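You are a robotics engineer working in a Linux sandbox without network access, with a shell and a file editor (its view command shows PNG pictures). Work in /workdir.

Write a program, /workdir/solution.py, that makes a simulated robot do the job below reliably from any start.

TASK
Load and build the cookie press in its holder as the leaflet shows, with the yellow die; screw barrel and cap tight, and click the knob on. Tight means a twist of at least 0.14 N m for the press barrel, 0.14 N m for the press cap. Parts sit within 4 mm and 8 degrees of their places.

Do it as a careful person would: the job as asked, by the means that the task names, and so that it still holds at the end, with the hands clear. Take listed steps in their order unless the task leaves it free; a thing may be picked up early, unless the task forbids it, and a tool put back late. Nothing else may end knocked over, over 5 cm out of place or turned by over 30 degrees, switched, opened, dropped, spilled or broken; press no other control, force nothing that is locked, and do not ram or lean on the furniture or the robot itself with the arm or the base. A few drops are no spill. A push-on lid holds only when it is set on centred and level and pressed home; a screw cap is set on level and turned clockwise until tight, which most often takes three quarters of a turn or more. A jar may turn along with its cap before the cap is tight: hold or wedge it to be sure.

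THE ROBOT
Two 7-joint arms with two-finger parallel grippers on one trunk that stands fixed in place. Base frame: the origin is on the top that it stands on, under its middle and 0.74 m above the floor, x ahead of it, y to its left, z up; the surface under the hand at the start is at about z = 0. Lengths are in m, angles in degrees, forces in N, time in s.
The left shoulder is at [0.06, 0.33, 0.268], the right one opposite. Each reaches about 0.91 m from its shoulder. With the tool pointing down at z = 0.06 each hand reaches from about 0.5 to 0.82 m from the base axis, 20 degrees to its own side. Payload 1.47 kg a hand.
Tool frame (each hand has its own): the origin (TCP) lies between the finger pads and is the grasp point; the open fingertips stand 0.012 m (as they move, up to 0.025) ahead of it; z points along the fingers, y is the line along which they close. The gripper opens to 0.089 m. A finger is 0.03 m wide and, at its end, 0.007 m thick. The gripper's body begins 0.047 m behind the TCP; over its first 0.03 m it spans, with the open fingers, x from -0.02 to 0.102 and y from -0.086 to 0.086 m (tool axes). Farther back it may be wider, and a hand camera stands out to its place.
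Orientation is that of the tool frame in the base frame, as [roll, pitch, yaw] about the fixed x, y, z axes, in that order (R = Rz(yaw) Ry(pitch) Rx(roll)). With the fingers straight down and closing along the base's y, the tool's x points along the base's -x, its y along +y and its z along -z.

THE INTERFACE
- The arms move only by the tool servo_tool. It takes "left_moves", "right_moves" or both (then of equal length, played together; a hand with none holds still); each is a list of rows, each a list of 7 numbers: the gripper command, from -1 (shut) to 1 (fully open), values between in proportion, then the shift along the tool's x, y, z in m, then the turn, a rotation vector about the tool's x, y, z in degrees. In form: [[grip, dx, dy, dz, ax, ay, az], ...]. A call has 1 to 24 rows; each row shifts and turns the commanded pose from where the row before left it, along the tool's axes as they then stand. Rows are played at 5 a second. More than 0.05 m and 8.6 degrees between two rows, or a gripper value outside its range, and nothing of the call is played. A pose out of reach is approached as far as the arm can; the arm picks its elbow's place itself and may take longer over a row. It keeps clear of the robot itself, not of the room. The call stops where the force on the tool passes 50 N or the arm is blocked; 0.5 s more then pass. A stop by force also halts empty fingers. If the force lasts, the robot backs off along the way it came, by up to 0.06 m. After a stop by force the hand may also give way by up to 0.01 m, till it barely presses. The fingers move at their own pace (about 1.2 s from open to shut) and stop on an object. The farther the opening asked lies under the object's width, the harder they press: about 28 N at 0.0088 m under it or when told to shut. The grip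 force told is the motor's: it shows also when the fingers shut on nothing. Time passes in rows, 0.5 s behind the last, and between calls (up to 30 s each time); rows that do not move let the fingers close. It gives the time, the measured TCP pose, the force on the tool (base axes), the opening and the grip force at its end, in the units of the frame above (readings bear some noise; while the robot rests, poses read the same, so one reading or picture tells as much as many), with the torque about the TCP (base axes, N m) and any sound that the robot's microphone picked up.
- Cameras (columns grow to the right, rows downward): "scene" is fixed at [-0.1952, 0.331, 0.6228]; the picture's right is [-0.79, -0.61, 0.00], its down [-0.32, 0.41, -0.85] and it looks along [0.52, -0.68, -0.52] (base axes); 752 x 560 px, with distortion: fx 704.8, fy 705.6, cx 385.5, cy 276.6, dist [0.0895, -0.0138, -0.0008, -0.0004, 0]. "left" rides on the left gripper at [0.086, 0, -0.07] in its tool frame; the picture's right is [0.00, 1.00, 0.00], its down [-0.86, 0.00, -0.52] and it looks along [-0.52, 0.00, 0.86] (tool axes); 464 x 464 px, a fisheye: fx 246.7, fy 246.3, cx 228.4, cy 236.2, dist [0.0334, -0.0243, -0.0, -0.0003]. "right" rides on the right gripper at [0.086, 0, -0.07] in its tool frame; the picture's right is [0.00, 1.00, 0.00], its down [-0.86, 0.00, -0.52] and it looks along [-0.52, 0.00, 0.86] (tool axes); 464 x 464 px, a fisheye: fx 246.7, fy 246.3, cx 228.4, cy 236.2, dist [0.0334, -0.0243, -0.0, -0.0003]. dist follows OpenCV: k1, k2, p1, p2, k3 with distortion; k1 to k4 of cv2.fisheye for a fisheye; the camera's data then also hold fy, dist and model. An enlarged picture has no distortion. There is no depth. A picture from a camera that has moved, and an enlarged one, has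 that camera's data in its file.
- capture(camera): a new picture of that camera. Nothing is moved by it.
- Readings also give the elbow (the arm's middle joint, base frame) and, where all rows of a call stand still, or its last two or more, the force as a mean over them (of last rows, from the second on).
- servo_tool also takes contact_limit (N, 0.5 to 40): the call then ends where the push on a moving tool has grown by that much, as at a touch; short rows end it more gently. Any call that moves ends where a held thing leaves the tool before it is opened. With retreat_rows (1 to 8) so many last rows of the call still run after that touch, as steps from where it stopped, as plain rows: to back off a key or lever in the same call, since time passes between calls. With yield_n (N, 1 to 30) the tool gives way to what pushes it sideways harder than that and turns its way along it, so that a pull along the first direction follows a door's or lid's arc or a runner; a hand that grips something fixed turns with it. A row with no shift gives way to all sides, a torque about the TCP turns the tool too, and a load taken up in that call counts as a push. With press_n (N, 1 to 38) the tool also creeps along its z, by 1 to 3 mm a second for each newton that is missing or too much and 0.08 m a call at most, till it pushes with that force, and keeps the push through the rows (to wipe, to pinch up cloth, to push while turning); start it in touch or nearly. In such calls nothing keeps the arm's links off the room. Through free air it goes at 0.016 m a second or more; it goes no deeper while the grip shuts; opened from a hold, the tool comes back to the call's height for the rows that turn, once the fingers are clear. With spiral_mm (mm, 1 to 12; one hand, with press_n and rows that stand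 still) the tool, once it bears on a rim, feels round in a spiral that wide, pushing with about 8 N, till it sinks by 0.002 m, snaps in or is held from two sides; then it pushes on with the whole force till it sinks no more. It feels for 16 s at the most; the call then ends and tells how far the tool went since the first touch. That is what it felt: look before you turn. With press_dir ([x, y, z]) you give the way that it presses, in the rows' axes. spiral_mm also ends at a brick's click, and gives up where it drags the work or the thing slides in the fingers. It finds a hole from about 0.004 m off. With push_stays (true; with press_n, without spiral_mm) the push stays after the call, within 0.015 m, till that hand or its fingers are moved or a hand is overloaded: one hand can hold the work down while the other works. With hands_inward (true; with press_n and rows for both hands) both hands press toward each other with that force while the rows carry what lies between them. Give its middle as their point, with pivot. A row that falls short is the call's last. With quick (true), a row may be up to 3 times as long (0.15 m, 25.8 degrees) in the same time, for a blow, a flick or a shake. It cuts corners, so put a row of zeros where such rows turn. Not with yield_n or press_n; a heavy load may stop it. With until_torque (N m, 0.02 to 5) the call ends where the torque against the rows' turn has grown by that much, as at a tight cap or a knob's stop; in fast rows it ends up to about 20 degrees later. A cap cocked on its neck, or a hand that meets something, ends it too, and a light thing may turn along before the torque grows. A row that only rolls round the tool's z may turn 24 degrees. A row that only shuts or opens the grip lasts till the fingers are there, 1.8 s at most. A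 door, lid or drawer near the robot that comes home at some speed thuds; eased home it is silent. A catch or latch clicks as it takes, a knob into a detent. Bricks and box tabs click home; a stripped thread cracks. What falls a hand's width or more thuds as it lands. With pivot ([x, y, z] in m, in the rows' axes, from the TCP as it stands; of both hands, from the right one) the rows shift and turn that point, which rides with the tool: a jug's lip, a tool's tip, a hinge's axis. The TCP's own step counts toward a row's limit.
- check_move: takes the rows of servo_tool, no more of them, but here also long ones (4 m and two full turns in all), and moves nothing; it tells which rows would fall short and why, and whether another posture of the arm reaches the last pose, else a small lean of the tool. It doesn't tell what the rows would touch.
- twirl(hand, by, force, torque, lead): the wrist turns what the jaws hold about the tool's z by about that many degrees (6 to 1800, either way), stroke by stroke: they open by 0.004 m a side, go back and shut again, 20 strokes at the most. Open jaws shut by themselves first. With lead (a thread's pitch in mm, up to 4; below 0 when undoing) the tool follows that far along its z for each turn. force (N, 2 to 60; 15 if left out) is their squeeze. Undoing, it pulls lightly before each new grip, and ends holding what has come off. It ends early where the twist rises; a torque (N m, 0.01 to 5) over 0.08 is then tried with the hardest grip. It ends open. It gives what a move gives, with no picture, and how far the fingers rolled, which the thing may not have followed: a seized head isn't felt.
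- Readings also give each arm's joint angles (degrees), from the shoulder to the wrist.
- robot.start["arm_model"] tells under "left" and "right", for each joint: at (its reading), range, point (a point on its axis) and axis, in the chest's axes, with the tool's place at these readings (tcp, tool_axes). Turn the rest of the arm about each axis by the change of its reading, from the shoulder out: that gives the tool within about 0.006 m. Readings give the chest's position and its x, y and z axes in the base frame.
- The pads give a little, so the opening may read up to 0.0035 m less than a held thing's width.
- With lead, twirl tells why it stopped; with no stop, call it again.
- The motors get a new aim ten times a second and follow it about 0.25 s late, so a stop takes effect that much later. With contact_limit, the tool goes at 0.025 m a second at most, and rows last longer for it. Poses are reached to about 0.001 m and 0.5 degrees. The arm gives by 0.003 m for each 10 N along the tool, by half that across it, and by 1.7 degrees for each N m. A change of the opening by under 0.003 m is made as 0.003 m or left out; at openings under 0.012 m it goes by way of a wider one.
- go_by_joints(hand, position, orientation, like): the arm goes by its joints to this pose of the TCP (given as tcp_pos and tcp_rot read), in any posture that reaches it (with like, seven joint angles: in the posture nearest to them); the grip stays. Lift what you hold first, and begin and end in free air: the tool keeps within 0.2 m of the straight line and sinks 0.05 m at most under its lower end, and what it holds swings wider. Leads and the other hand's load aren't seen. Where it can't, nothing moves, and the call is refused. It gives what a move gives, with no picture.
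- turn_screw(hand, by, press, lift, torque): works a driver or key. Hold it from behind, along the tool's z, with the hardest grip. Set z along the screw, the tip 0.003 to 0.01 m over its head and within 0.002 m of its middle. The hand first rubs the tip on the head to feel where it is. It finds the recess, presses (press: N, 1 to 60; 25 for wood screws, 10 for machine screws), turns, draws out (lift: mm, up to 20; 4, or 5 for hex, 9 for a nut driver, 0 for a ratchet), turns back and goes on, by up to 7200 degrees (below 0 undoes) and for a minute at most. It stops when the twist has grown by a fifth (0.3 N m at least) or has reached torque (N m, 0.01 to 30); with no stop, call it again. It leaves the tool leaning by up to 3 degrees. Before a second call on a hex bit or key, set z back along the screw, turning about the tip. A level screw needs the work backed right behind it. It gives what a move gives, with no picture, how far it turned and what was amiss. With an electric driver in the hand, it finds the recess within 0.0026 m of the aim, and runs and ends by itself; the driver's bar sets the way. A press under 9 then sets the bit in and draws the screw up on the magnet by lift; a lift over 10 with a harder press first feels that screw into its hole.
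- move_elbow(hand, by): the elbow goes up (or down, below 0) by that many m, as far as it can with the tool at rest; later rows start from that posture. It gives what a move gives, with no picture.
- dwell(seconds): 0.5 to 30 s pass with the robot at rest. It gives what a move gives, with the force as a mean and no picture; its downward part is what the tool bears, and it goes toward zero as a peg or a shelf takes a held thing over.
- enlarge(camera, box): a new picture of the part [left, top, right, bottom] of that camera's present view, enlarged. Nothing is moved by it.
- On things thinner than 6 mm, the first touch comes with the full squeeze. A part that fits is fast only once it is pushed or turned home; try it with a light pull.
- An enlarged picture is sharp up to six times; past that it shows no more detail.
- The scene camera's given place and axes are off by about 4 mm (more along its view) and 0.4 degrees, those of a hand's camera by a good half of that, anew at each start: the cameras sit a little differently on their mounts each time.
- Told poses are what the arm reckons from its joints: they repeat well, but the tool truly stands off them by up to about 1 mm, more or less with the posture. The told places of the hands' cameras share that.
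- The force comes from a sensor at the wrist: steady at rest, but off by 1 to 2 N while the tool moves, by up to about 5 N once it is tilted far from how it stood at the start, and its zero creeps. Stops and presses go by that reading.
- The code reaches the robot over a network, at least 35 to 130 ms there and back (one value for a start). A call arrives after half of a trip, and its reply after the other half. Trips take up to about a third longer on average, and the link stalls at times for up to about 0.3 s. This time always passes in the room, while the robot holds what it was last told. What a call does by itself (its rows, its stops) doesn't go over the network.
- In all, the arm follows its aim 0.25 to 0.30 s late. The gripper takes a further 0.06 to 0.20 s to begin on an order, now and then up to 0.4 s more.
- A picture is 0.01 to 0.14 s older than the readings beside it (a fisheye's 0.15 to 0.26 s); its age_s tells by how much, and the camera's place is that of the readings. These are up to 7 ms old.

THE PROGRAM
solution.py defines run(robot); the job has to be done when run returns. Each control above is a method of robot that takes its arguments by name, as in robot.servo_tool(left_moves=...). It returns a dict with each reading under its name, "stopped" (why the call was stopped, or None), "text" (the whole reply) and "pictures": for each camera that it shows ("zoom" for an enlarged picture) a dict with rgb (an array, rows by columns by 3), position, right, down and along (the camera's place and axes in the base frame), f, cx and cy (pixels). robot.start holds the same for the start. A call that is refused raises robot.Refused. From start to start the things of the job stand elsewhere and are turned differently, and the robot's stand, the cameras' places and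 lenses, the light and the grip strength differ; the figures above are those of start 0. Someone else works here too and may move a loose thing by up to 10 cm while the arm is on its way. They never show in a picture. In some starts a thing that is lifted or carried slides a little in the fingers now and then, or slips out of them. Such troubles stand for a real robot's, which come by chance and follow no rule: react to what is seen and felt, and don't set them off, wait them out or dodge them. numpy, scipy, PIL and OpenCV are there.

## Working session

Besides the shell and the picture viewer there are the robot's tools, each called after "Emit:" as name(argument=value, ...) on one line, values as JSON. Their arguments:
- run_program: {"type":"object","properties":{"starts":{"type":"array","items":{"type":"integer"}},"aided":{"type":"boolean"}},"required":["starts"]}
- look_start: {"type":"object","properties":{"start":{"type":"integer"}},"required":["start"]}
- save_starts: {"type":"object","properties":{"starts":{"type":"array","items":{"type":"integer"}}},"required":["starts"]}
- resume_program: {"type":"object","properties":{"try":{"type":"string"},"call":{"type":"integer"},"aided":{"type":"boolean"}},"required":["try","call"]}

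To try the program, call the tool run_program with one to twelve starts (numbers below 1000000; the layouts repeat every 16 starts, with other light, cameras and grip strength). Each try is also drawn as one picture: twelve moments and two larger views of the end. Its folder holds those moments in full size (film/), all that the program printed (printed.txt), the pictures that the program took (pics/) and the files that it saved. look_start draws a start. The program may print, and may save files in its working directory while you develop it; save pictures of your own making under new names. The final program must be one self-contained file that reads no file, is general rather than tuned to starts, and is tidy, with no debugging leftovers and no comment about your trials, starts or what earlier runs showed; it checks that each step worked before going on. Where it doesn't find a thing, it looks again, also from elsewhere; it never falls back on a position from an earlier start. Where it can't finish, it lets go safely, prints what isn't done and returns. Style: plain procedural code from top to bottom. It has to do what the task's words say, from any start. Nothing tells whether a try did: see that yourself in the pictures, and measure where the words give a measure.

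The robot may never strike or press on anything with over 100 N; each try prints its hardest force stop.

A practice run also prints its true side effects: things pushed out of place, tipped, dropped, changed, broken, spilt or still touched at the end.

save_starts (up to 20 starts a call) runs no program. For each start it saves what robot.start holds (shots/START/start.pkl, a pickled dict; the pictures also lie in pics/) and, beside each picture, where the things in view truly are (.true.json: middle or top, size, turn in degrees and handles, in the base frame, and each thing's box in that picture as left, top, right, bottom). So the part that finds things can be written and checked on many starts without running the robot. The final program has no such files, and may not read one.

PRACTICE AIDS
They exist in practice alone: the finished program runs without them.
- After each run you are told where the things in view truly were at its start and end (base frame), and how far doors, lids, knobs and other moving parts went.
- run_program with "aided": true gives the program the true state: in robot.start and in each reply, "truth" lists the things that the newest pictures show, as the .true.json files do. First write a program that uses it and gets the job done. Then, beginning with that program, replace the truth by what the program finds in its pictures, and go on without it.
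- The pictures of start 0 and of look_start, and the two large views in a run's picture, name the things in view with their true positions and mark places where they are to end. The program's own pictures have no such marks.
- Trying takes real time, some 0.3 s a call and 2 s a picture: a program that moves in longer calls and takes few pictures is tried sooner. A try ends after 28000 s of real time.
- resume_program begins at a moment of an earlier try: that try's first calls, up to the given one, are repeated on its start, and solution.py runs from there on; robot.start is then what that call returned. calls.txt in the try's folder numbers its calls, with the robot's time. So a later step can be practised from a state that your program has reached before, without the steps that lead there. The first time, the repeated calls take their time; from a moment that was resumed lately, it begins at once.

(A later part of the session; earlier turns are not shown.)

View /workdir/v/scene0.jpg

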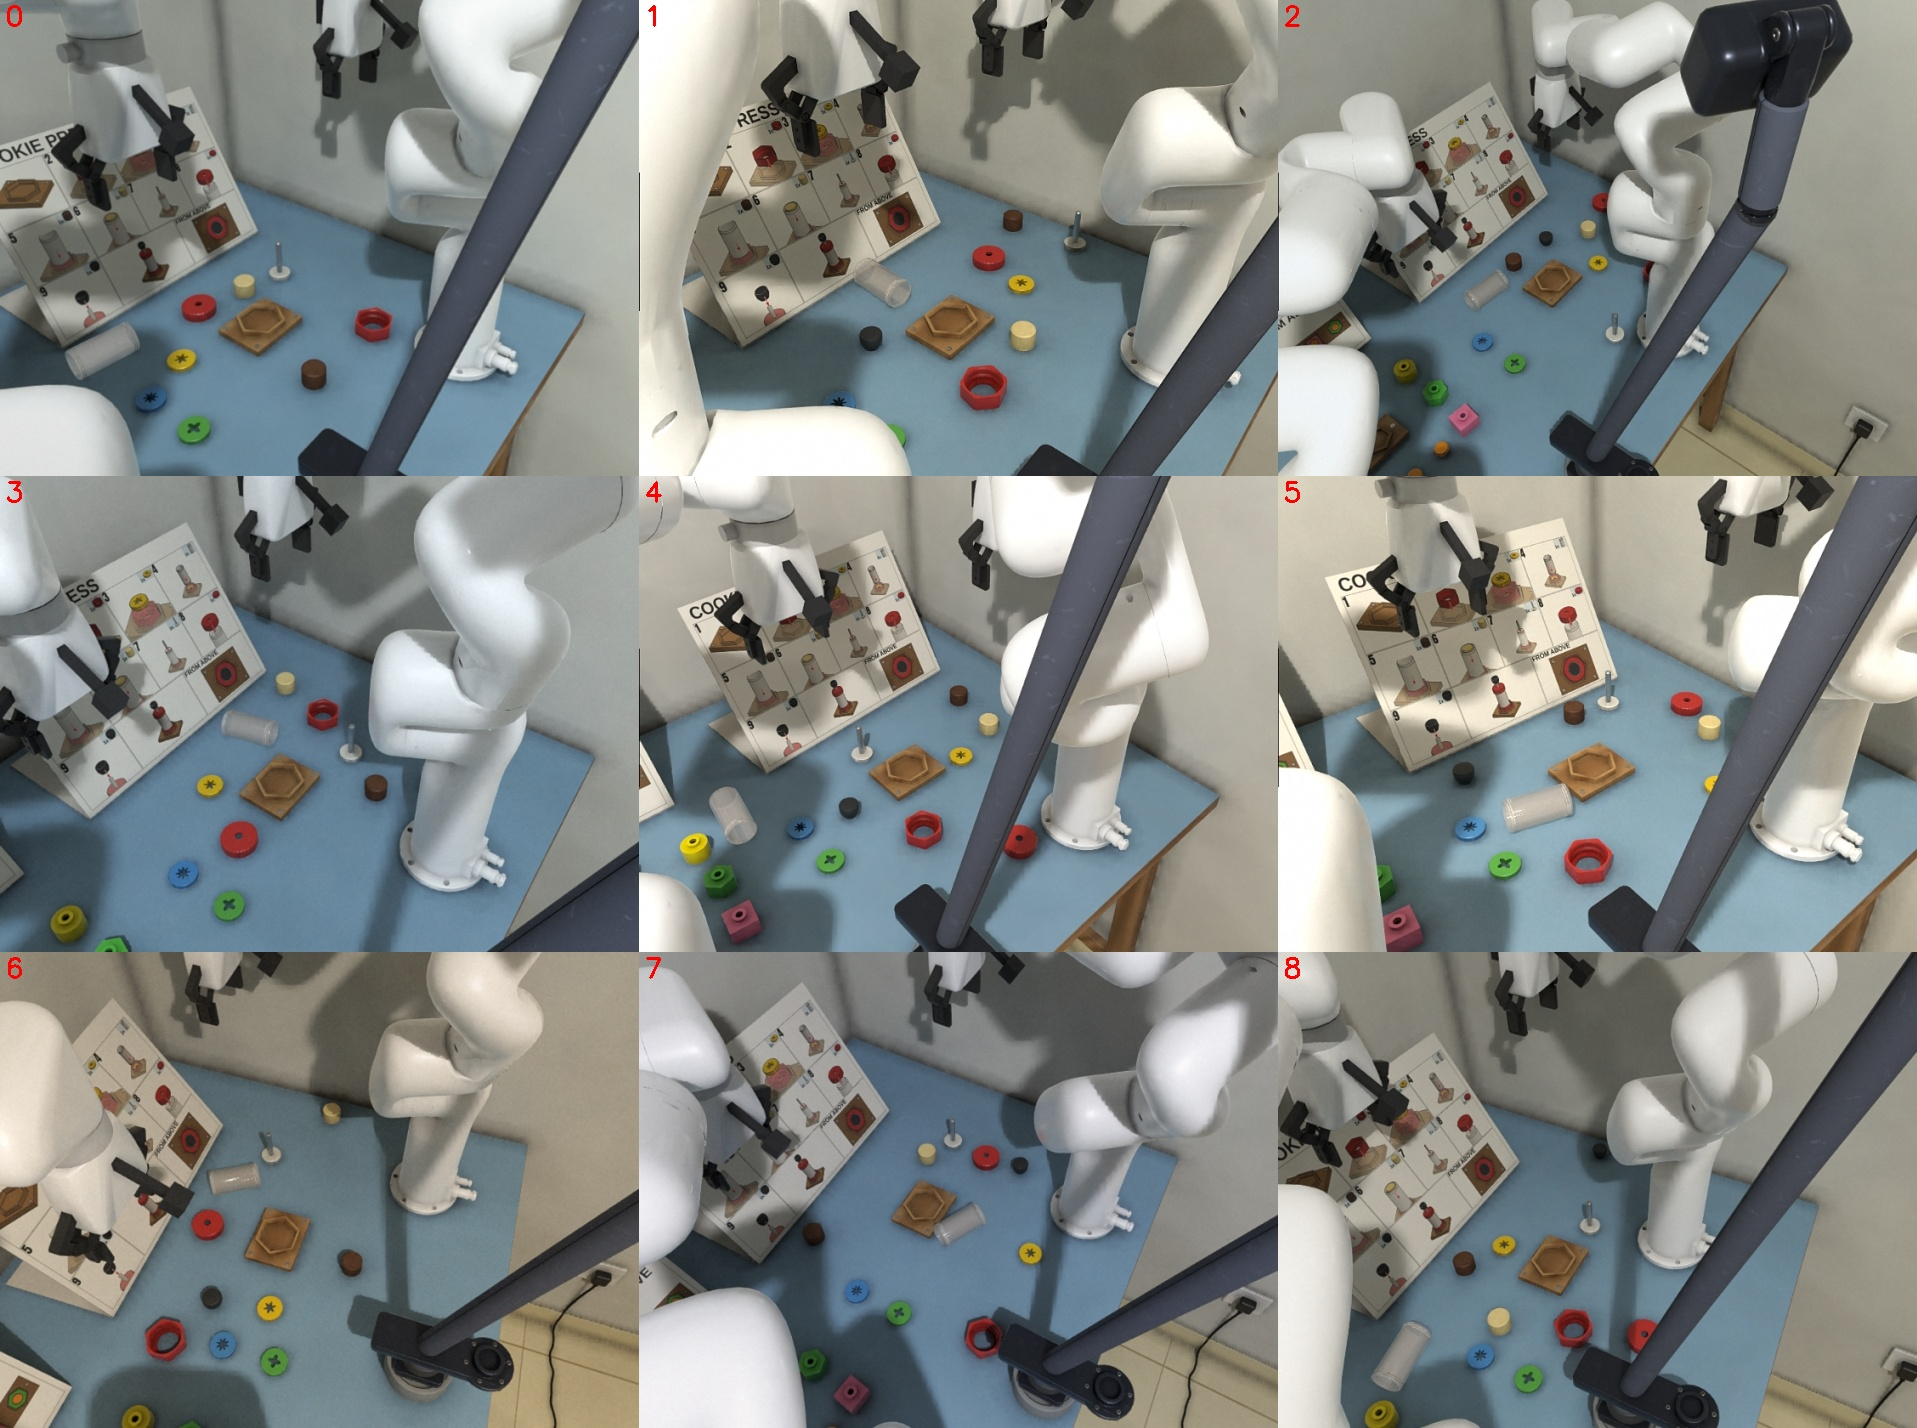

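View /workdir/v/left.jpg

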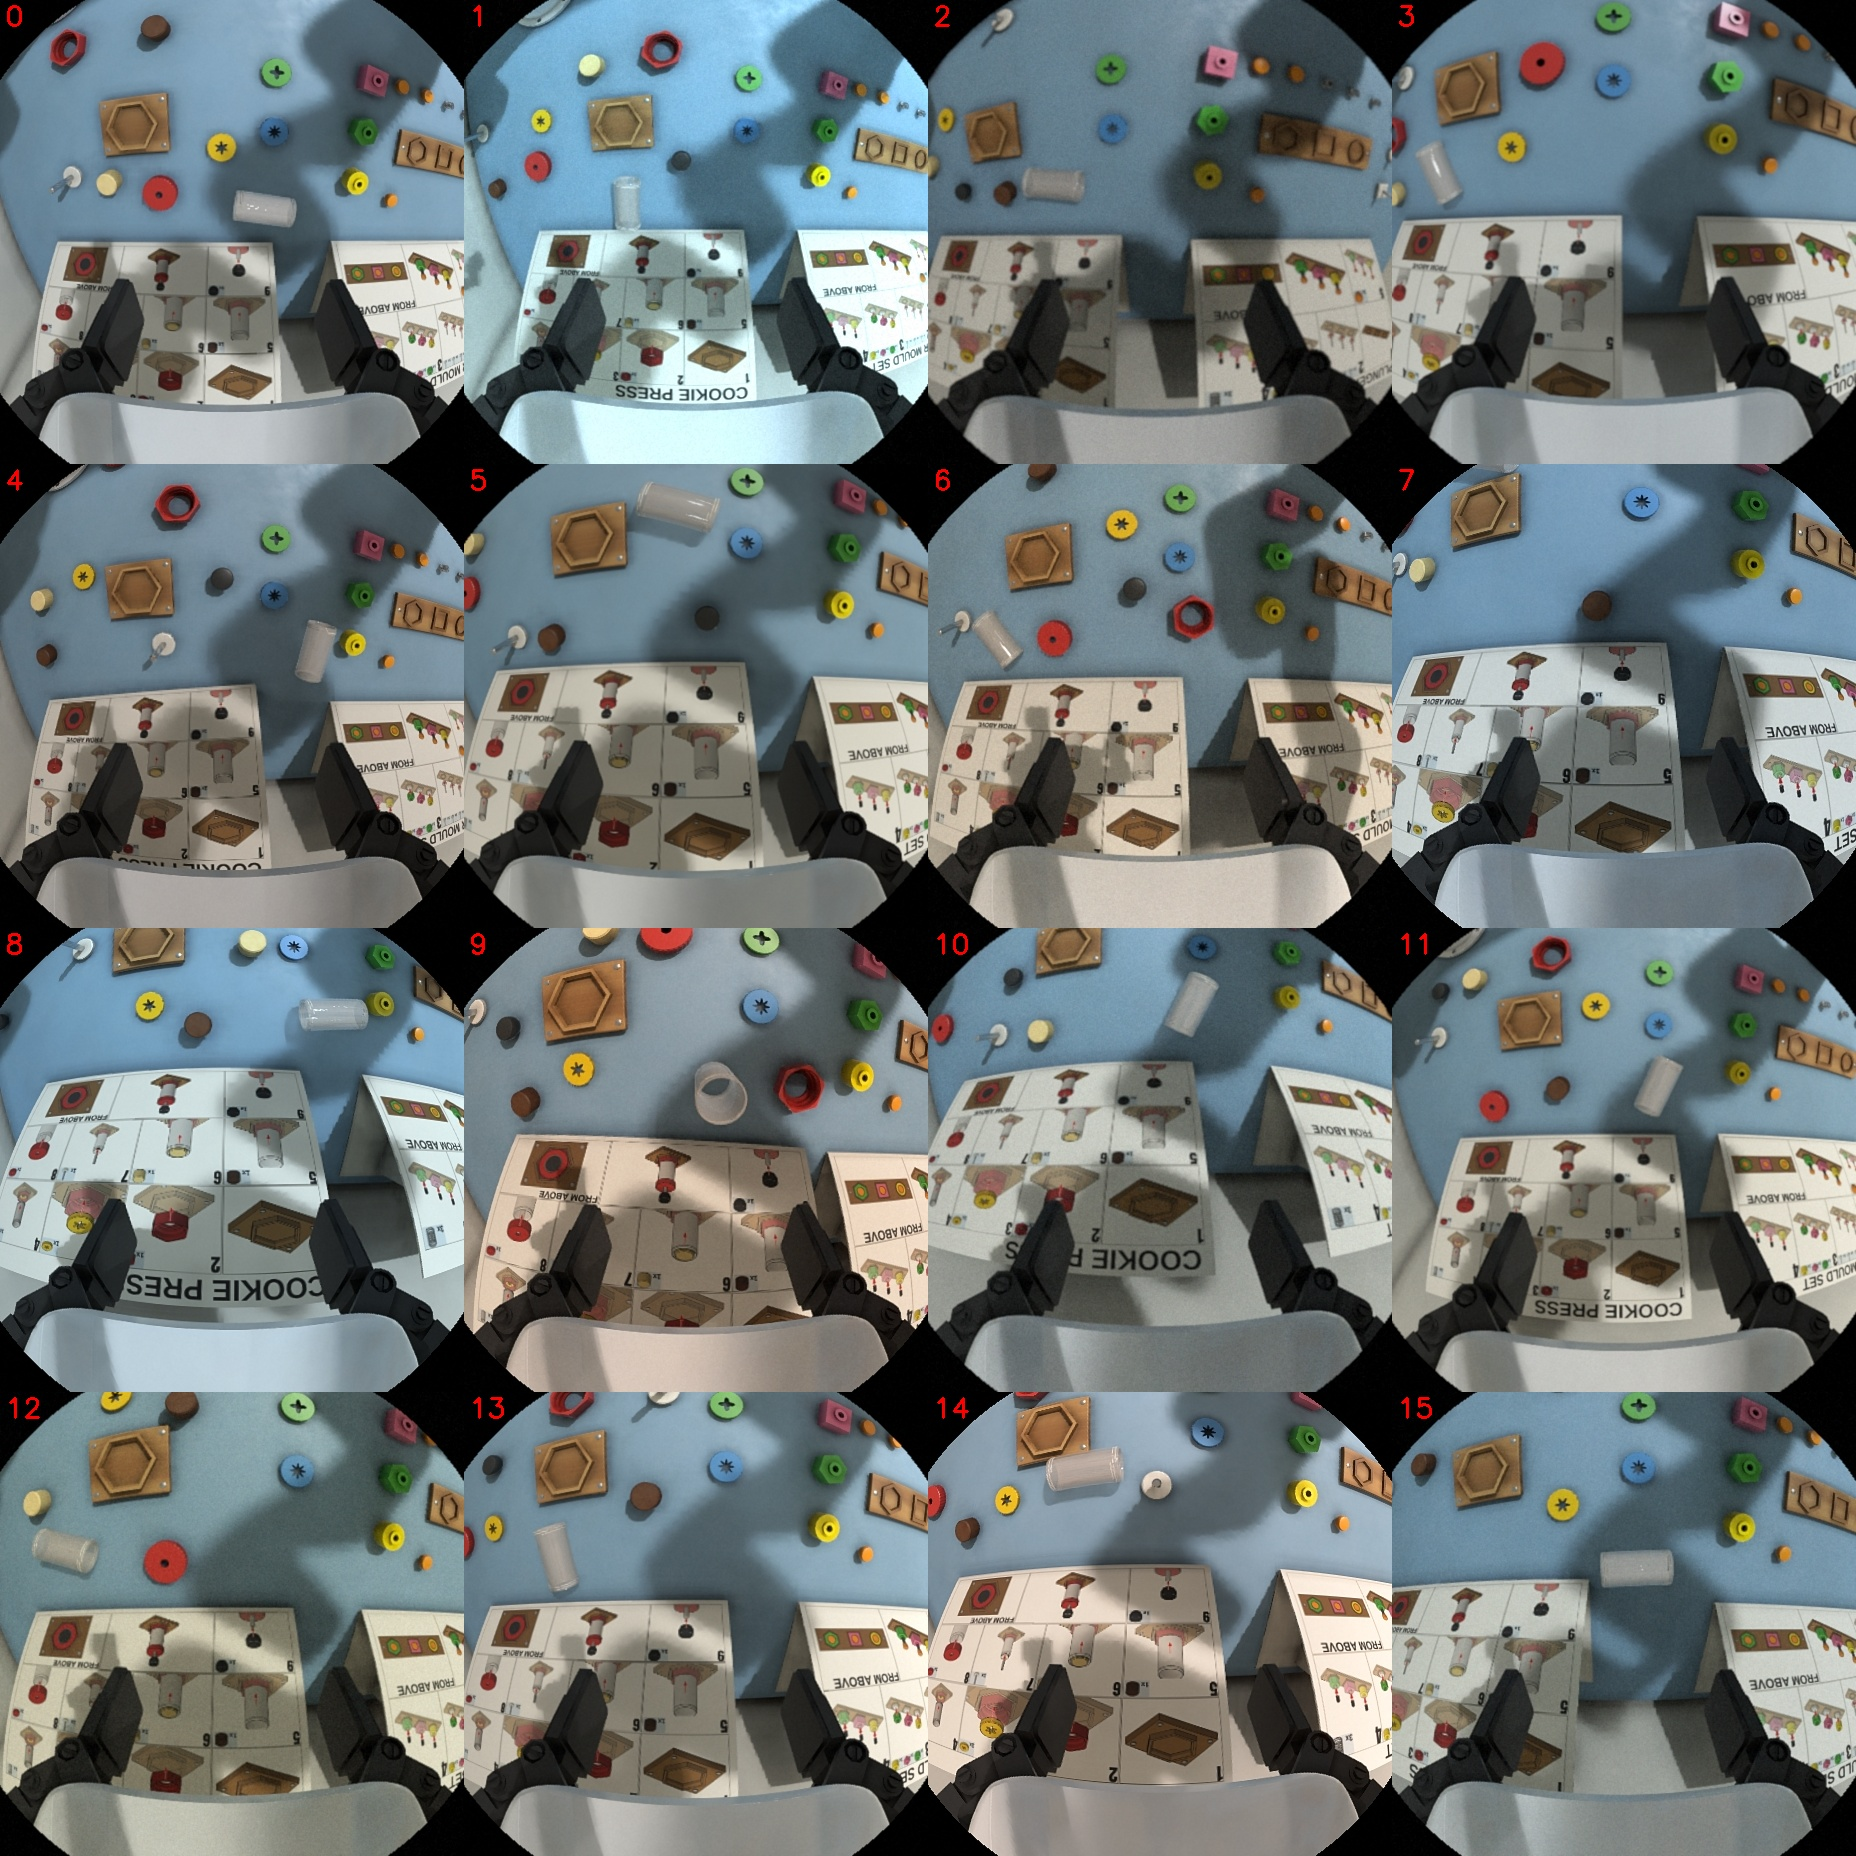

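```bash
cd /workdir; tail -n +101 v/list.txt | grep -v others | awk '{print}' | sed 's/\[0.0[0-9]*, 0.0[0-9]*, 0.0[0-9]*\] \(-\?[0-9]\)/\1/' 
```

```text
     leaflet [0.621, -0.163, 0.133] [0.42, 0.193, 0.265] -90.0 0
     press die [0.343, 0.01, 0.004] -90.0 0
     press die [0.258, 0.01, 0.004] -90.0 0
     leaflet [0.622, 0.34, 0.133] [0.42, 0.193, 0.265] -90.0 0
8 [0.4558, -0.0816, 0.2938] [-180.0, 0.0, -179.9] [0.3563, -0.3997, 0.3506] [-179.9, 0.0, -179.9] [-0.1258  0.3243  0.796 ] [ 0.3086 -0.6442 -0.6999] [-0.0, 0.0001, 0.268]
     press ring [0.135, -0.089, 0.011] 139.0 0
     press die [0.331, -0.189, 0.004] -52.0 0
     cocoa dough [0.366, -0.119, 0.014] 126.0 0
     vanilla dough [0.247, -0.048, 0.014] 165.0 0
     press piston [0.212, -0.297, 0.035] -79.0 0
     press barrel [0.34, 0.064, 0.022] 100.0 90
     press cap [0.029, -0.125, 0.008] 84.0 0
     press knob [0.285, -0.489, 0.012] 4.0 0
     leaflet [0.524, -0.185, 0.133] [0.42, 0.193, 0.265] -90.0 0
     press die [0.243, 0.01, 0.004] -90.0 0
     press die [0.158, 0.01, 0.004] -90.0 0
9 [0.4585, -0.0622, 0.2204] [180.0, 0.0, 180.0] [0.3874, -0.4429, 0.3504] [180.0, 0.0, 180.0] [-0.0634  0.1944  0.8178] [ 0.4924 -0.4208 -0.7619] [0.0, 0.0001, 0.268]
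     press ring [0.434, 0.063, 0.011] -131.0 0
     press die [0.411, -0.203, 0.004] 7.0 0
     cocoa dough [0.443, -0.288, 0.014] 126.0 0
     vanilla dough [0.242, -0.164, 0.014] 93.0 0
     press piston [0.295, -0.368, 0.035] -111.0 0
     press barrel [0.433, -0.04, 0.044] -90.0 0
     press cap [0.255, -0.092, 0.008] -177.0 0
     press knob [0.339, -0.298, 0.012] -153.0 0
     leaflet [0.603, -0.125, 0.133] [0.42, 0.193, 0.265] -94.0 0
     press die [0.343, 0.01, 0.004] -90.0 0
     press die [0.258, 0.01, 0.004] -90.0 0
10 [0.4628, -0.0049, 0.3245] [180.0, 0.0, 180.0] [0.2537, -0.3872, 0.3144] [-179.9, 0.0, -179.9] [-0.0189 -0.0673  1.0195] [ 0.1664 -0.0591 -0.9843] [0.0, 0.0, 0.2681]
     press ring [0.145, -0.05, 0.011] -62.0 0
     press die [0.063, -0.176, 0.004] -164.0 0
     cocoa dough [0.081, 0.084, 0.014] 72.0 0
     vanilla dough [0.367, -0.186, 0.014] -169.0 0
     press piston [0.358, -0.273, 0.035] -68.0 0
     press barrel [0.341, 0.042, 0.022] -24.0 90
     press cap [0.31, -0.413, 0.008] -80.0 0
     press knob [0.265, -0.231, 0.012] 99.0 0
     leaflet [0.525, -0.162, 0.133] [0.42, 0.193, 0.265] -90.0 0
     press die [0.243, 0.06, 0.004] -90.0 0
     press die [0.158, 0.06, 0.004] -90.0 0
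11 [0.3887, -0.0472, 0.3342] [-179.9, 0.1, -180.0] [0.2537, -0.3874, 0.3089] [180.0, 0.1, 180.0] [0.0969 0.0697 0.9355] [ 0.2762 -0.2901 -0.9163] [-0.0, 0.0001, 0.268]
     press ring [0.173, -0.149, 0.011] 8.0 0
     press die [0.264, -0.085, 0.004] 157.0 0
     cocoa dough [0.392, -0.148, 0.014] -108.0 0
     vanilla dough [0.189, -0.282, 0.014] 43.0 0
     press piston [0.273, -0.374, 0.035] 162.0 0
     press barrel [0.387, 0.01, 0.022] 158.0 90
     press cap [0.417, -0.273, 0.008] -145.0 0
     press knob [0.188, -0.356, 0.012] -51.0 0
     leaflet [0.576, -0.161, 0.133] [0.42, 0.193, 0.265] -90.0 0
     press die [0.293, 0.01, 0.004] -90.0 0
     press die [0.208, 0.01, 0.004] -90.0 0
12 [0.4577, -0.0696, 0.2409] [180.0, 0.0, -179.9] [0.2967, -0.3562, 0.2491] [-180.0, 0.1, 179.8] [-0.0831  0.2458  0.7754] [ 0.4411 -0.5042 -0.7424] [0.0, -0.0, 0.2681]
     press ring [0.187, -0.106, 0.011] 106.0 0
     press die [0.228, -0.207, 0.004] 31.0 0
     cocoa dough [0.261, -0.121, 0.014] 48.0 0
     vanilla dough [0.35, -0.334, 0.014] 153.0 0
     press piston [0.19, -0.297, 0.035] -140.0 0
     press barrel [0.424, -0.29, 0.022] -109.0 90
     press cap [0.457, -0.15, 0.008] 162.0 0
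     press knob [0.32, -0.468, 0.012] 90.0 0
     leaflet [0.622, -0.19, 0.133] [0.42, 0.193, 0.265] -90.0 0
     press die [0.343, 0.01, 0.004] -90.0 0
     press die [0.258, 0.01, 0.004] -90.0 0
13 [0.4618, -0.0292, 0.2577] [-180.0, 0.0, 180.0] [0.3672, -0.4138, 0.3264] [179.9, 0.0, 180.0] [ 0.0634 -0.0637  0.9579] [ 0.2334 -0.133  -0.9632] [0.0002, 0.0002, 0.2681]
     press ring [0.226, -0.184, 0.011] -114.0 0
     press die [0.389, -0.341, 0.004] 28.0 0
     cocoa dough [0.38, -0.086, 0.014] 154.0 0
     vanilla dough [0.196, -0.423, 0.014] -13.0 0
     press piston [0.239, -0.065, 0.035] -86.0 0
     press barrel [0.447, -0.216, 0.022] 6.0 90
     press cap [0.396, -0.43, 0.008] -58.0 0
     press knob [0.288, -0.323, 0.012] 175.0 0
     leaflet [0.622, -0.19, 0.133] [0.42, 0.193, 0.265] -90.0 0
     press die [0.343, 0.01, 0.004] -90.0 0
     press die [0.258, 0.01, 0.004] -90.0 0
14 [0.4632, -0.0001, 0.265] [-180.0, 0.0, -179.9] [0.3098, -0.3434, 0.264] [180.0, -0.2, -179.9] [-0.2831  0.3141  0.5818] [ 0.6297 -0.583  -0.5134] [0.0001, -0.0, 0.268]
     press ring [0.19, -0.165, 0.011] 70.0 0
     press die [0.365, -0.217, 0.004] -175.0 0
     cocoa dough [0.395, -0.296, 0.014] -109.0 0
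     vanilla dough [0.209, -0.412, 0.014] -9.0 0
     press piston [0.368, -0.003, 0.035] -54.0 0
     press barrel [0.342, -0.09, 0.022] 93.0 90
     press cap [0.327, -0.378, 0.008] -27.0 0
     press knob [0.161, -0.083, 0.012] -115.0 0
     leaflet [0.572, -0.14, 0.133] [0.42, 0.193, 0.265] -90.0 0
     press die [0.293, 0.06, 0.004] -90.0 0
     press die [0.208, 0.06, 0.004] -90.0 0
     leaflet [0.572, 0.39, 0.133] [0.42, 0.193, 0.265] -90.0 0
15 [0.4632, -0.0119, 0.2578] [180.0, 0.1, -180.0] [0.4453, -0.4609, 0.2524] [-180.0, 0.0, -179.9] [-0.2399  0.2646  0.6822] [ 0.5473 -0.5634 -0.6189] [0.0001, 0.0001, 0.268]
     press ring [0.182, -0.285, 0.011] 58.0 0
     press die [0.389, -0.084, 0.004] -33.0 0
     cocoa dough [0.288, -0.298, 0.014] -39.0 0
     vanilla dough [0.215, -0.364, 0.014] -155.0 0
     press piston [0.298, -0.409, 0.035] -51.0 0
     press barrel [0.471, 0.009, 0.022] 93.0 90
     press cap [0.195, -0.079, 0.008] -157.0 0
     press die [0.343, 0.01, 0.004] -90.0 0
     leaflet [0.583, -0.268, 0.133] [0.42, 0.193, 0.265] -92.0 0
     press die [0.258, 0.01, 0.004] -90.0 0
     leaflet [0.622, 0.34, 0.133] [0.42, 0.193, 0.265] -90.0 0
```

```bash
cd /workdir; cat > solution.py <<'EOF'
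import numpy as np, pickle
from scipy.spatial.transform import Rotation as Rot
def pose(r,h):
    return np.array(r[h+'_tcp_pos']), Rot.from_euler('xyz',r[h+'_tcp_rot'],degrees=True).as_matrix()
def move(robot,r,h,p,R,g=1):
    p0,R0=pose(r,h)
    rv=Rot.from_matrix(R0.T@R).as_rotvec(degrees=True)
    n=int(max(np.linalg.norm(p-p0)/0.04,np.linalg.norm(rv)/8))+1
    rows=[];Rc=R0
    for i in range(n):
        rows.append([g,*(Rc.T@(p-p0)/n),*(rv/n)]); Rc=Rc@Rot.from_rotvec(rv/n,degrees=True).as_matrix()
    for i in range(0,n,24):
        r=robot.servo_tool(**{h+'_moves':[[float(x) for x in w] for w in rows[i:i+24]]})
    return r
def run(robot):
    r=robot.start
    D=np.diag([-1.,1,-1])
    r=move(robot,r,'left',np.array([0.35,0.25,0.3]),D)
    print(r['text']); print(r.keys()); print(r['pictures'].keys())
    z=robot.enlarge(camera='scene',box=[0,90,320,410])
    print(z['text'], {k:v for k,v in z['pictures']['zoom'].items() if k!='rgb'}, z['pictures']['zoom']['rgb'].shape)
    r=move(robot,r,'right',np.array([0.40,-0.19,0.25]),Rot.from_euler('y',-15,degrees=True).as_matrix()@D)
    print(r['text'])
    z=robot.capture(camera='right')
    print(z['text'])
    z=robot.enlarge(camera='right',box=[60,100,400,440])
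    print(z['text'], {k:v for k,v in z['pictures']['zoom'].items() if k!='rgb'}, z['pictures']['zoom']['rgb'].shape)
    r=move(robot,r,'right',np.array([0.40,-0.19,0.33]),Rot.from_euler('y',-20,degrees=True).as_matrix()@D)
    z=robot.capture(camera='right')
    for b in ([100,130,240,270],[220,130,360,270],[100,230,240,370],[220,230,360,370]):
        z=robot.enlarge(camera='right',box=b)
    r=move(robot,r,'right',np.array([0.30,-0.45,0.33]),D)
    for x in (0,100,200):
        for y in (100,200,300):
            z=robot.enlarge(camera='scene',box=[x,y,x+125,y+125])
EOF
```

```text
(no output)
```

Emit:
run_program(starts=[0], aided=true)

```text
start 0: the program ran to its end; ended at 10 s after 21 calls; force stops 0; side effects: none; picture: runs/002_start0/film.png
truly, at the start (base frame, m): press ring middle [0.185, -0.293, 0.011], turned -126.0 degrees; press die middle [0.368, -0.064, 0.004], turned 123.0 degrees; cocoa dough middle [0.19, -0.15, 0.014], turned -85.0 degrees; vanilla dough middle [0.412, -0.24, 0.014], turned -43.0 degrees; press piston middle [0.399, -0.316, 0.035], turned -55.0 degrees; press barrel middle [0.457, 0.0, 0.022], turned 82.0 degrees; press cap middle [0.436, -0.16, 0.008], turned 4.0 degrees; press knob middle [0.142, -0.44, 0.012], turned -118.0 degrees; press die middle [0.343, 0.01, 0.004], turned -90.0 degrees; press die middle [0.258, 0.01, 0.004], turned -90.0 degrees; leaflet middle [0.625, -0.188, 0.133], turned -90.0 degrees; round mould cup middle [0.408, 0.145, 0.015], turned -90.0 degrees; hexagon mould cup middle [0.328, 0.145, 0.015], turned -106.0 degrees; square mould cup middle [0.248, 0.153, 0.015], turned -98.0 degrees; mould button middle [0.438, 0.23, 0.008], turned -90.0 degrees; mould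 button middle [0.243, 0.212, 0.008], turned -90.0 degrees
truly, at the end (base frame, m): press ring middle [0.185, -0.293, 0.011], turned -126.0 degrees; press die middle [0.368, -0.064, 0.004], turned 123.0 degrees; cocoa dough middle [0.19, -0.15, 0.014], turned -85.0 degrees; vanilla dough middle [0.412, -0.24, 0.014], turned -43.0 degrees; press piston middle [0.399, -0.316, 0.035], turned -55.0 degrees; press barrel middle [0.457, 0.0, 0.022], turned 82.0 degrees; press cap middle [0.436, -0.16, 0.008], turned 4.0 degrees; press knob middle [0.142, -0.44, 0.012], turned -118.0 degrees; hexagon mould cup middle [0.328, 0.145, 0.015], turned -106.0 degrees; mould button middle [0.438, 0.23, 0.008], turned -90.0 degrees; round mould cup middle [0.408, 0.145, 0.015], turned -90.0 degrees; mould button middle [0.243, 0.27, 0.008], turned -90.0 degrees; mould button middle [0.243, 0.212, 0.008], turned -90.0 degrees; square mould cup middle [0.248, 0.153, 0.015], turned -98.0 degrees; mould spring middle [0.243, 0.33, 0.01], turned -90.0 degrees; leaflet middle [0.622, 0.34, 0.133], turned -90.0 degrees
80.0]
left_wrist_force: [-0.1, -0.1, -0.1]
left_torque: [0.0, -0.01, 0.01]
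left_width: 0.0889
left_finger_force: 0.1
left_joint angles: [31.7, -36.5, -12.3, 136.6, -7.3, 79.2, -156.9]
left_elbow: [-0.047, 0.4101, 0.534]
right_tcp_pos: [0.34, -0.4363, 0.3317]
right_tcp_rot: [-179.9, 0.1, -180.0]
right_wrist_force: [0.1, -0.2, 0.3]
right_torque: [0.03, 0.01, 0.0]
right_width: 0.0889
right_finger_force: 0.0
right_joint angles: [-63.3, -42.1, 28.7, 130.4, 18.8, 88.0, 138.2]
right_elbow: [0.0101, -0.174, 0.5161]
left joints allow a turn about the tool's z of: [100.0, -360.0]
chest position: [-0.0001, 0.0001, 0.268]
chest axes: [[1.0, 0.0001, 0.0], [-0.0001, 1.0, 0.0], [0.0, 0.0, 1.0]]
dict_keys(['stopped', 'text', 'time_s', 'left_tcp_pos', 'left_tcp_rot', 'left_wrist_force', 'left_torque', 'left_width', 'left_finger_force', 'left_joint angles', 'left_elbow', 'right_tcp_pos', 'right_tcp_rot', 'right_wrist_force', 'right_torque', 'right_width', 'right_finger_force', 'right_joint angles', 'right_elbow', "left joints allow a turn about the tool's z of", 'chest position', 'chest axes', 'truth', 'pictures'])
dict_keys([])
1.76 times; it has an f, cx and cy of its own {'position': array([-0.1952,  0.331 ,  0.6228]), 'right': array([-0.7925, -0.6099,  0.    ]), 'down': array([-0.3171,  0.4121, -0.8542]), 'along': array([ 0.5209, -0.677 , -0.52  ]), 'f': 1243.9, 'cx': 664.5, 'cy': 326.4, 'age_s': 0.057} (561, 752, 3)
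time_s: 4.4
left_tcp_pos: [0.3495, 0.2499, 0.3001]
left_tcp_rot: [-180.0, 0.1, 180.0]
left_wrist_force: [-0.1, 0.0, -0.1]
left_torque: [-0.01, -0.02, 0.01]
left_width: 0.0889
left_finger_force: 0.0
left_joint angles: [31.7, -36.4, -12.2, 136.5, -7.3, 79.3, -156.8]
left_elbow: [-0.0469, 0.4091, 0.534]
right_tcp_pos: [0.3999, -0.1889, 0.2498]
right_tcp_rot: [180.0, 14.8, 179.8]
right_wrist_force: [-0.4, -0.2, 0.2]
right_torque: [0.03, -0.08, 0.02]
right_width: 0.0889
right_finger_force: 0.1
right_joint angles: [-46.0, -62.4, 53.9, 142.1, 50.0, 73.2, 163.3]
right_elbow: [-0.0801, -0.1241, 0.4313]
right joints allow a turn about the tool's z of: [10.0, -360.0]
chest position: [-0.0001, 0.0001, 0.268]
chest axes: [[1.0, 0.0, 0.0], [0.0, 1.0, 0.0], [0.0, 0.0, 1.0]]
taken
0.80 times; it has an f, cx and cy of its own {'position': array([ 0.2999, -0.1897,  0.2955]), 'right': array([1.6e-03, 1.0e+00, 2.0e-04]), 'down': array([ 0.6944, -0.0013,  0.7196]), 'along': array([ 0.7196, -0.001 , -0.6944]), 'f': 198.2, 'cx': 228.1, 'cy': 166.0, 'age_s': 0.209} (464, 464, 3)
```

```bash
cd /workdir; ls runs/002_start0 runs/002_start0/pics; cat runs/002_start0/calls.txt; python3 -c "
import cv2,glob,numpy as np
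f=sorted(glob.glob('runs/002_start0/pics/*zoom*.png'))
print(f)
ims=[cv2.imread(x) for x in f]
print([i.shape for i in ims])
cv2.imwrite('v/a.png',np.vstack([np.hstack(ims[2:4]),np.hstack(ims[4:6])])[::-1,::-1])
s=ims[6:]
cv2.imwrite('v/b.jpg',np.hstack([np.vstack([x[:,96:-96] for x in s[i*3:i*3+3]]) for i in range(3)]))
"
```

```text
runs/002_start0:
calls.txt
film
film.png
pics
printed.txt
solution.py

runs/002_start0/pics:
000_left.json
000_left.png
000_right.json
000_right.png
000_scene.json
000_scene.png
002_zoom.json
002_zoom.png
004_right.json
004_right.png
005_zoom.json
005_zoom.png
008_right.json
008_right.png
009_zoom.json
009_zoom.png
010_zoom.json
010_zoom.png
011_zoom.json
011_zoom.png
012_zoom.json
012_zoom.png
014_zoom.json
014_zoom.png
015_zoom.json
015_zoom.png
016_zoom.json
016_zoom.png
017_zoom.json
017_zoom.png
018_zoom.json
018_zoom.png
019_zoom.json
019_zoom.png
020_zoom.json
020_zoom.png
021_zoom.json
021_zoom.png
022_zoom.json
022_zoom.png
1 2.2 s servo_tool
2 2.4 s enlarge
3 4.4 s servo_tool
4 4.5 s capture
5 4.7 s enlarge
6 5.9 s servo_tool
7 6.1 s capture
8 6.2 s enlarge
9 6.3 s enlarge
10 6.4 s enlarge
11 6.6 s enlarge
12 8.8 s servo_tool
13 8.9 s enlarge
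14 9.1 s enlarge
15 9.2 s enlarge
16 9.3 s enlarge
17 9.5 s enlarge
18 9.6 s enlarge
19 9.7 s enlarge
20 9.9 s enlarge
21 10.0 s enlarge
['runs/002_start0/pics/002_zoom.png', 'runs/002_start0/pics/005_zoom.png', 'runs/002_start0/pics/009_zoom.png', 'runs/002_start0/pics/010_zoom.png', 'runs/002_start0/pics/011_zoom.png', 'runs/002_start0/pics/012_zoom.png', 'runs/002_start0/pics/014_zoom.png', 'runs/002_start0/pics/015_zoom.png', 'runs/002_start0/pics/016_zoom.png', 'runs/002_start0/pics/017_zoom.png', 'runs/002_start0/pics/018_zoom.png', 'runs/002_start0/pics/019_zoom.png', 'runs/002_start0/pics/020_zoom.png', 'runs/002_start0/pics/021_zoom.png', 'runs/002_start0/pics/022_zoom.png']
[(561, 752, 3), (464, 464, 3), (464, 464, 3), (464, 464, 3), (464, 464, 3), (464, 464, 3), (561, 752, 3), (561, 752, 3), (561, 752, 3), (561, 752, 3), (561, 752, 3), (561, 752, 3), (561, 752, 3), (561, 752, 3), (561, 752, 3)]
```

View /workdir/v/a.png

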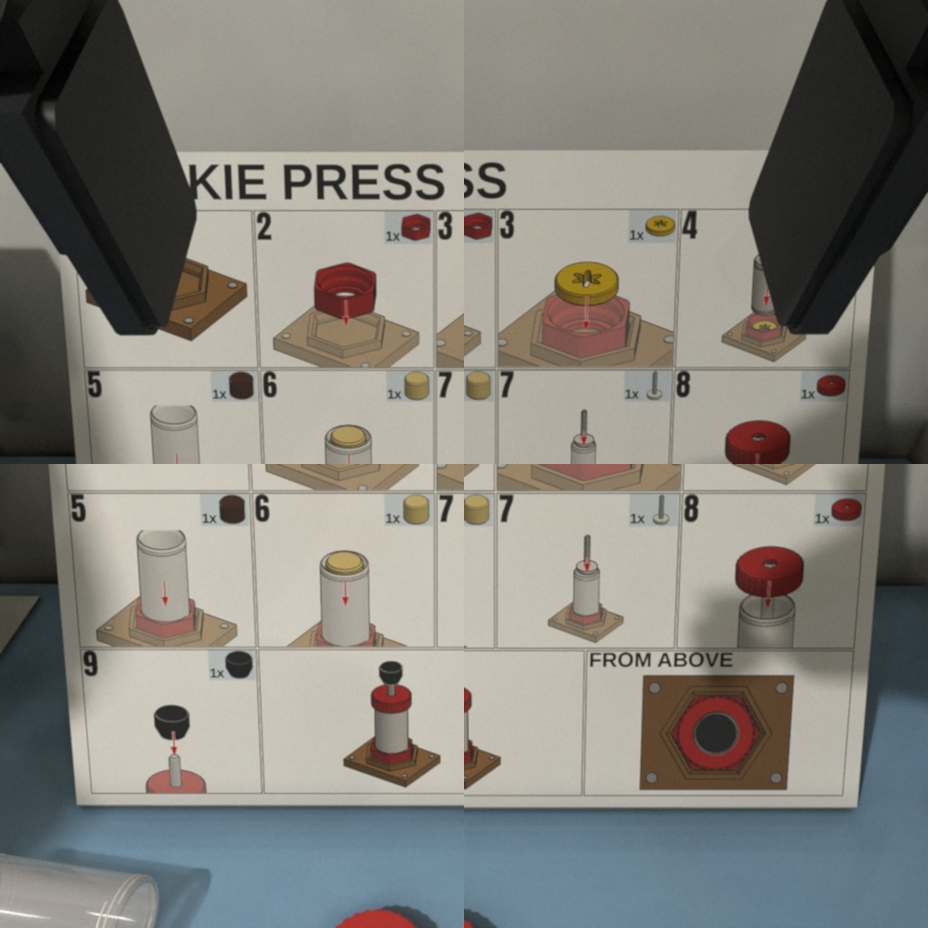

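View /workdir/v/b.jpg

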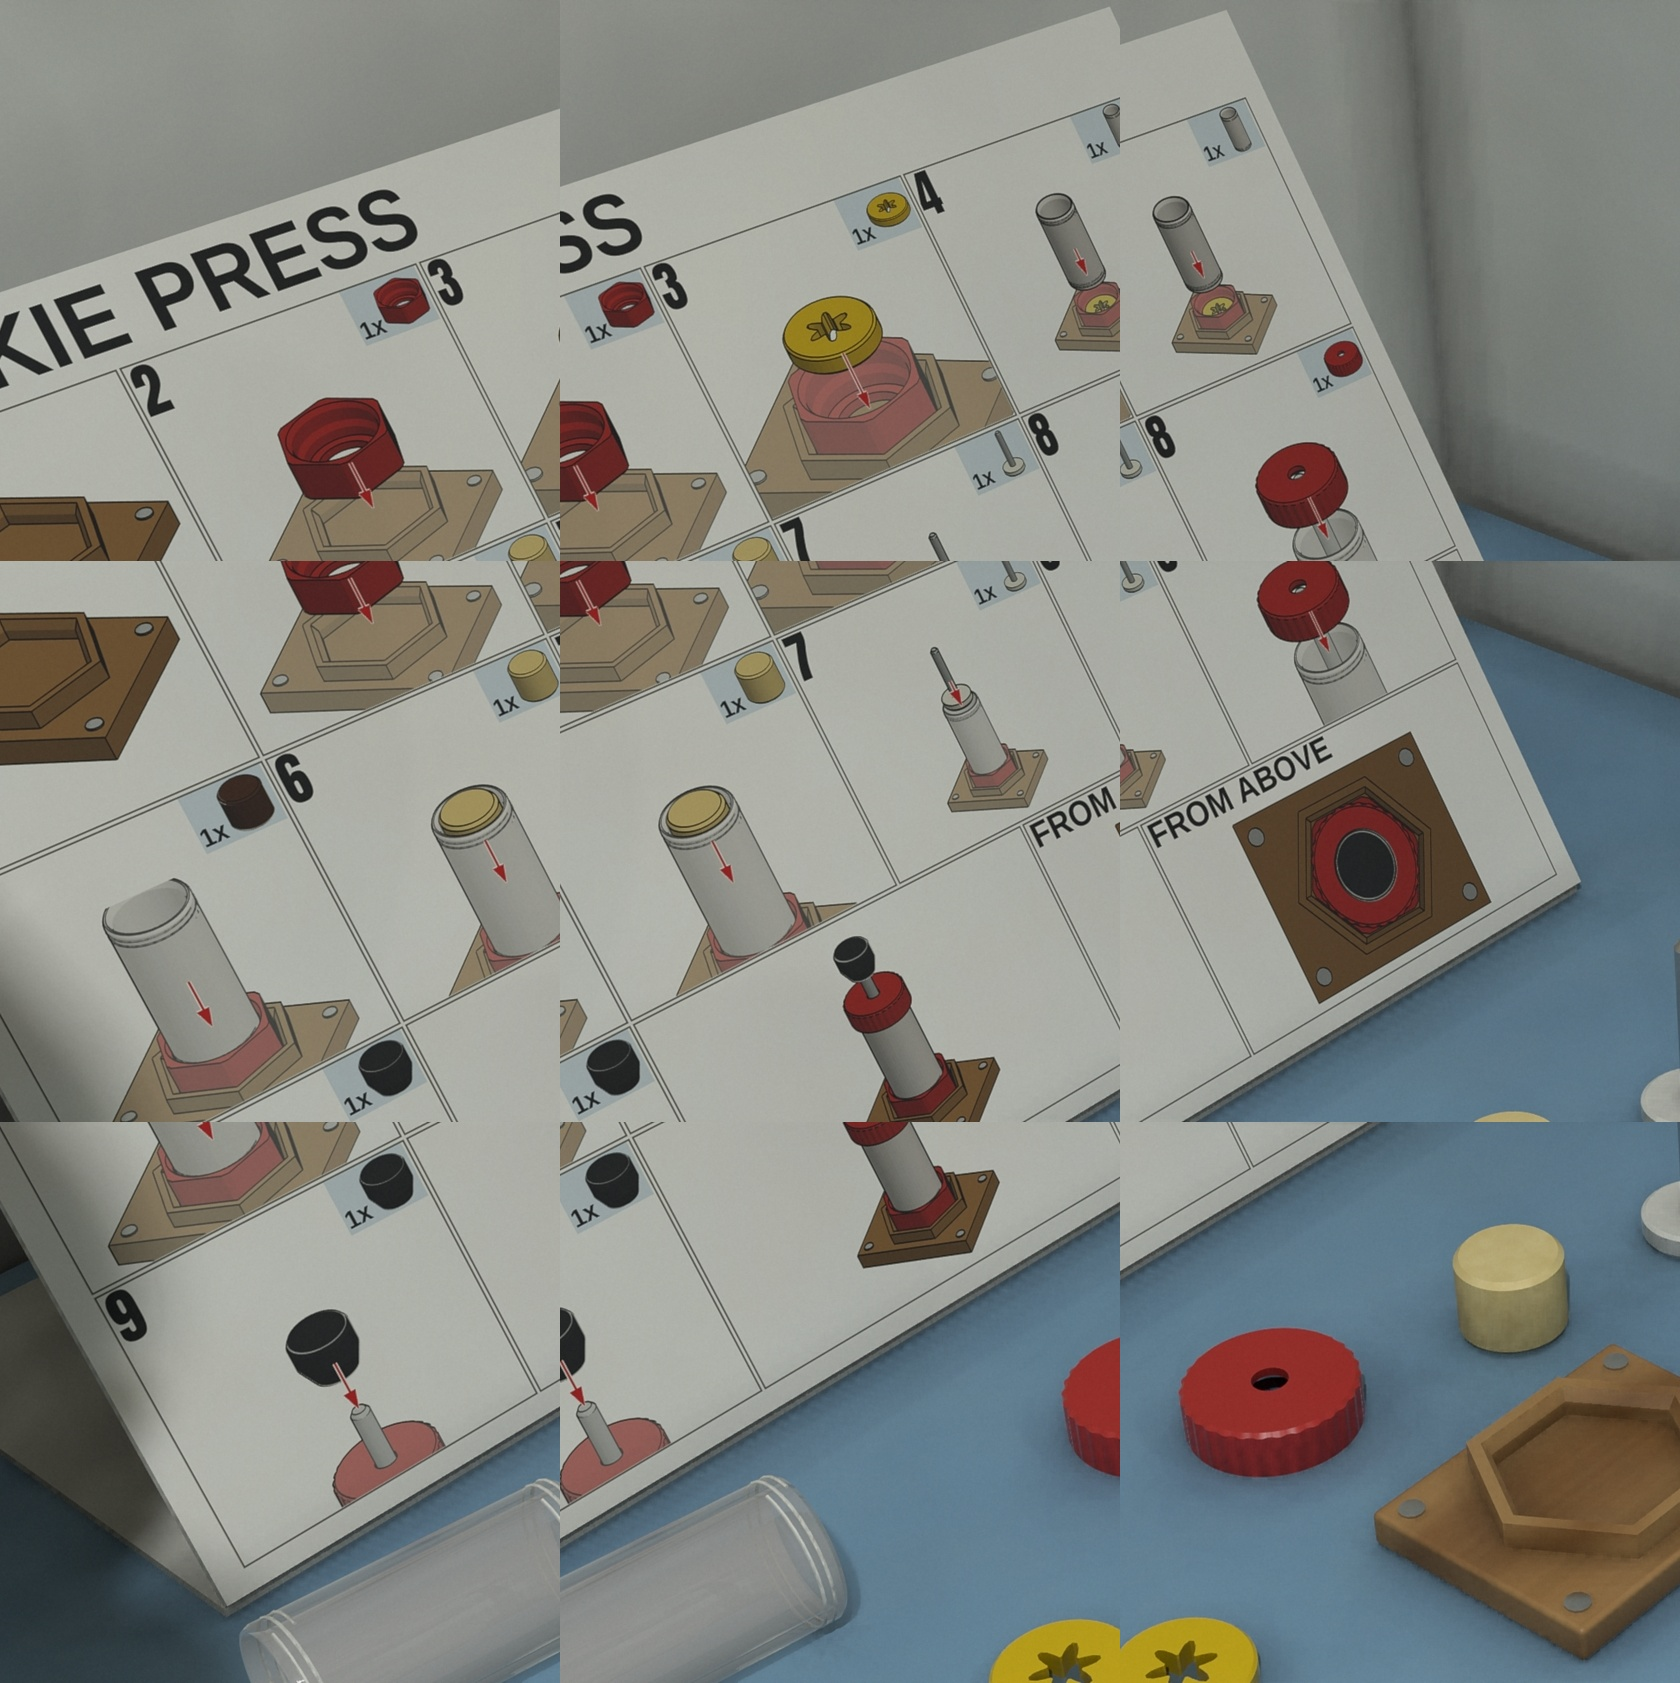

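```bash
mkdir -p /workdir/dev; cd /workdir; cat > dev/base.py <<'EOF'
import numpy as np, pickle, cv2
from scipy.spatial.transform import Rotation as Rot
D=np.diag([-1.,1,-1])
S={}
def pose(r,h):
    return np.array(r[h+'_tcp_pos']), Rot.from_euler('xyz',r[h+'_tcp_rot'],degrees=True).as_matrix()
def rz(a): return Rot.from_euler('z',a,degrees=True).as_matrix()
def ry(a): return Rot.from_euler('y',a,degrees=True).as_matrix()
def rows_to(p0,R0,p,R,g,step=0.04,ang=8):
    rv=Rot.from_matrix(R0.T@R).as_rotvec(degrees=True)
    n=int(max(np.linalg.norm(p-p0)/step,np.linalg.norm(rv)/ang))+1
    rows=[];Rc=R0
    for i in range(n):
        rows.append([float(x) for x in [g,*(Rc.T@(p-p0)/n),*(rv/n)]]); Rc=Rc@Rot.from_rotvec(rv/n,degrees=True).as_matrix()
    return rows
def move(robot,h,p,R,g=1,step=0.04,**kw):
    r=S.get('r',robot.start)
    p0,R0=pose(r,h)
    rows=rows_to(p0,R0,np.array(p),R,g,step)
    for i in range(0,len(rows),24):
        r=robot.servo_tool(**{h+'_moves':rows[i:i+24]},**kw)
        if r['stopped']: print('STOP',r['stopped']); break
    S['r']=r
    return r
def project(c,P):
    d=np.atleast_2d(P)-c['position']
    x,y,z=d@c['right'],d@c['down'],d@c['along']
    if c.get('model')=='fisheye':
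        r=np.hypot(x,y); t=np.arctan2(r,z); k=c['dist']
        s=t*(1+k[0]*t**2+k[1]*t**4+k[2]*t**6+k[3]*t**8)/np.maximum(r,1e-9)
        x,y=x*s,y*s
    else:
        x,y=x/z,y/z
        if 'dist' in c:
            k=c['dist']; r2=x*x+y*y; s=1+k[0]*r2+k[1]*r2**2+k[4]*r2**3
            x,y=x*s+2*k[2]*x*y+k[3]*(r2+2*x*x),y*s+k[2]*(r2+2*y*y)+2*k[3]*x*y
    return np.c_[c['cx']+c['f']*x,c['cy']+c.get('fy',c['f'])*y]
def zoom(robot,cam,P,rad):
    c=robot.capture(camera=cam)['pictures'][cam]
    u,v=project(c,np.array(P))[0]; w=rad/np.linalg.norm(np.array(P)-c['position'])*c['f']
    return robot.enlarge(camera=cam,box=[int(u-w),int(v-w),int(u+w),int(v+w)])['pictures']['zoom']
EOF
cat > dev/e1.py <<'EOF'
def run(robot):
    move(robot,'left',[0.35,0.25,0.3],D)
    r=S['r']
    p0,R0=pose(r,'right')
    for tgt in ([0.142,-0.44],[0.134,-0.428],[0.142,-0.259],[0.185,-0.293],[0.029,-0.125],[0.081,0.084],[0.113,-0.016]):
        for yaw in (0,-90,90):
            R=rz(yaw)@D
            rows=rows_to(p0,R0,np.array(tgt+[0.15]),R,1,9,400)+rows_to(np.array(tgt+[0.15]),R,np.array(tgt+[0.015]),R,1,9,400)
            c=robot.check_move(right_moves=rows)
            print(tgt,yaw,c['text'])
    print({k:v for k,v in c.items() if k!='truth'})
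    for P,rad in (([0.32,-0.17,0.01],0.07),([0.457,0,0.022],0.06),([0.436,-0.16,0.008],0.04),([0.368,-0.064,0.004],0.04),([0.412,-0.24,0.014],0.035),([0.399,-0.316,0.035],0.05)):
        move(robot,'right',[P[0]-0.0,P[1],0.11],D)
        zoom(robot,'right',P,rad)
    for i in range(3):
        r=robot.servo_tool(right_moves=[[1,0,0,0,0,0,0]]); print(r['right_tcp_pos'],r['right_tcp_rot'])
    move(robot,'right',[0.30,-0.3,0.11],D)
    zoom(robot,'right',[0.185,-0.293,0.011],0.045)
    move(robot,'right',[0.27,-0.44,0.11],D)
    zoom(robot,'right',[0.142,-0.44,0.011],0.03)
    print(S['r']['text'])
EOF
cat dev/base.py dev/e1.py > solution.py
```

```text
(no output)
```

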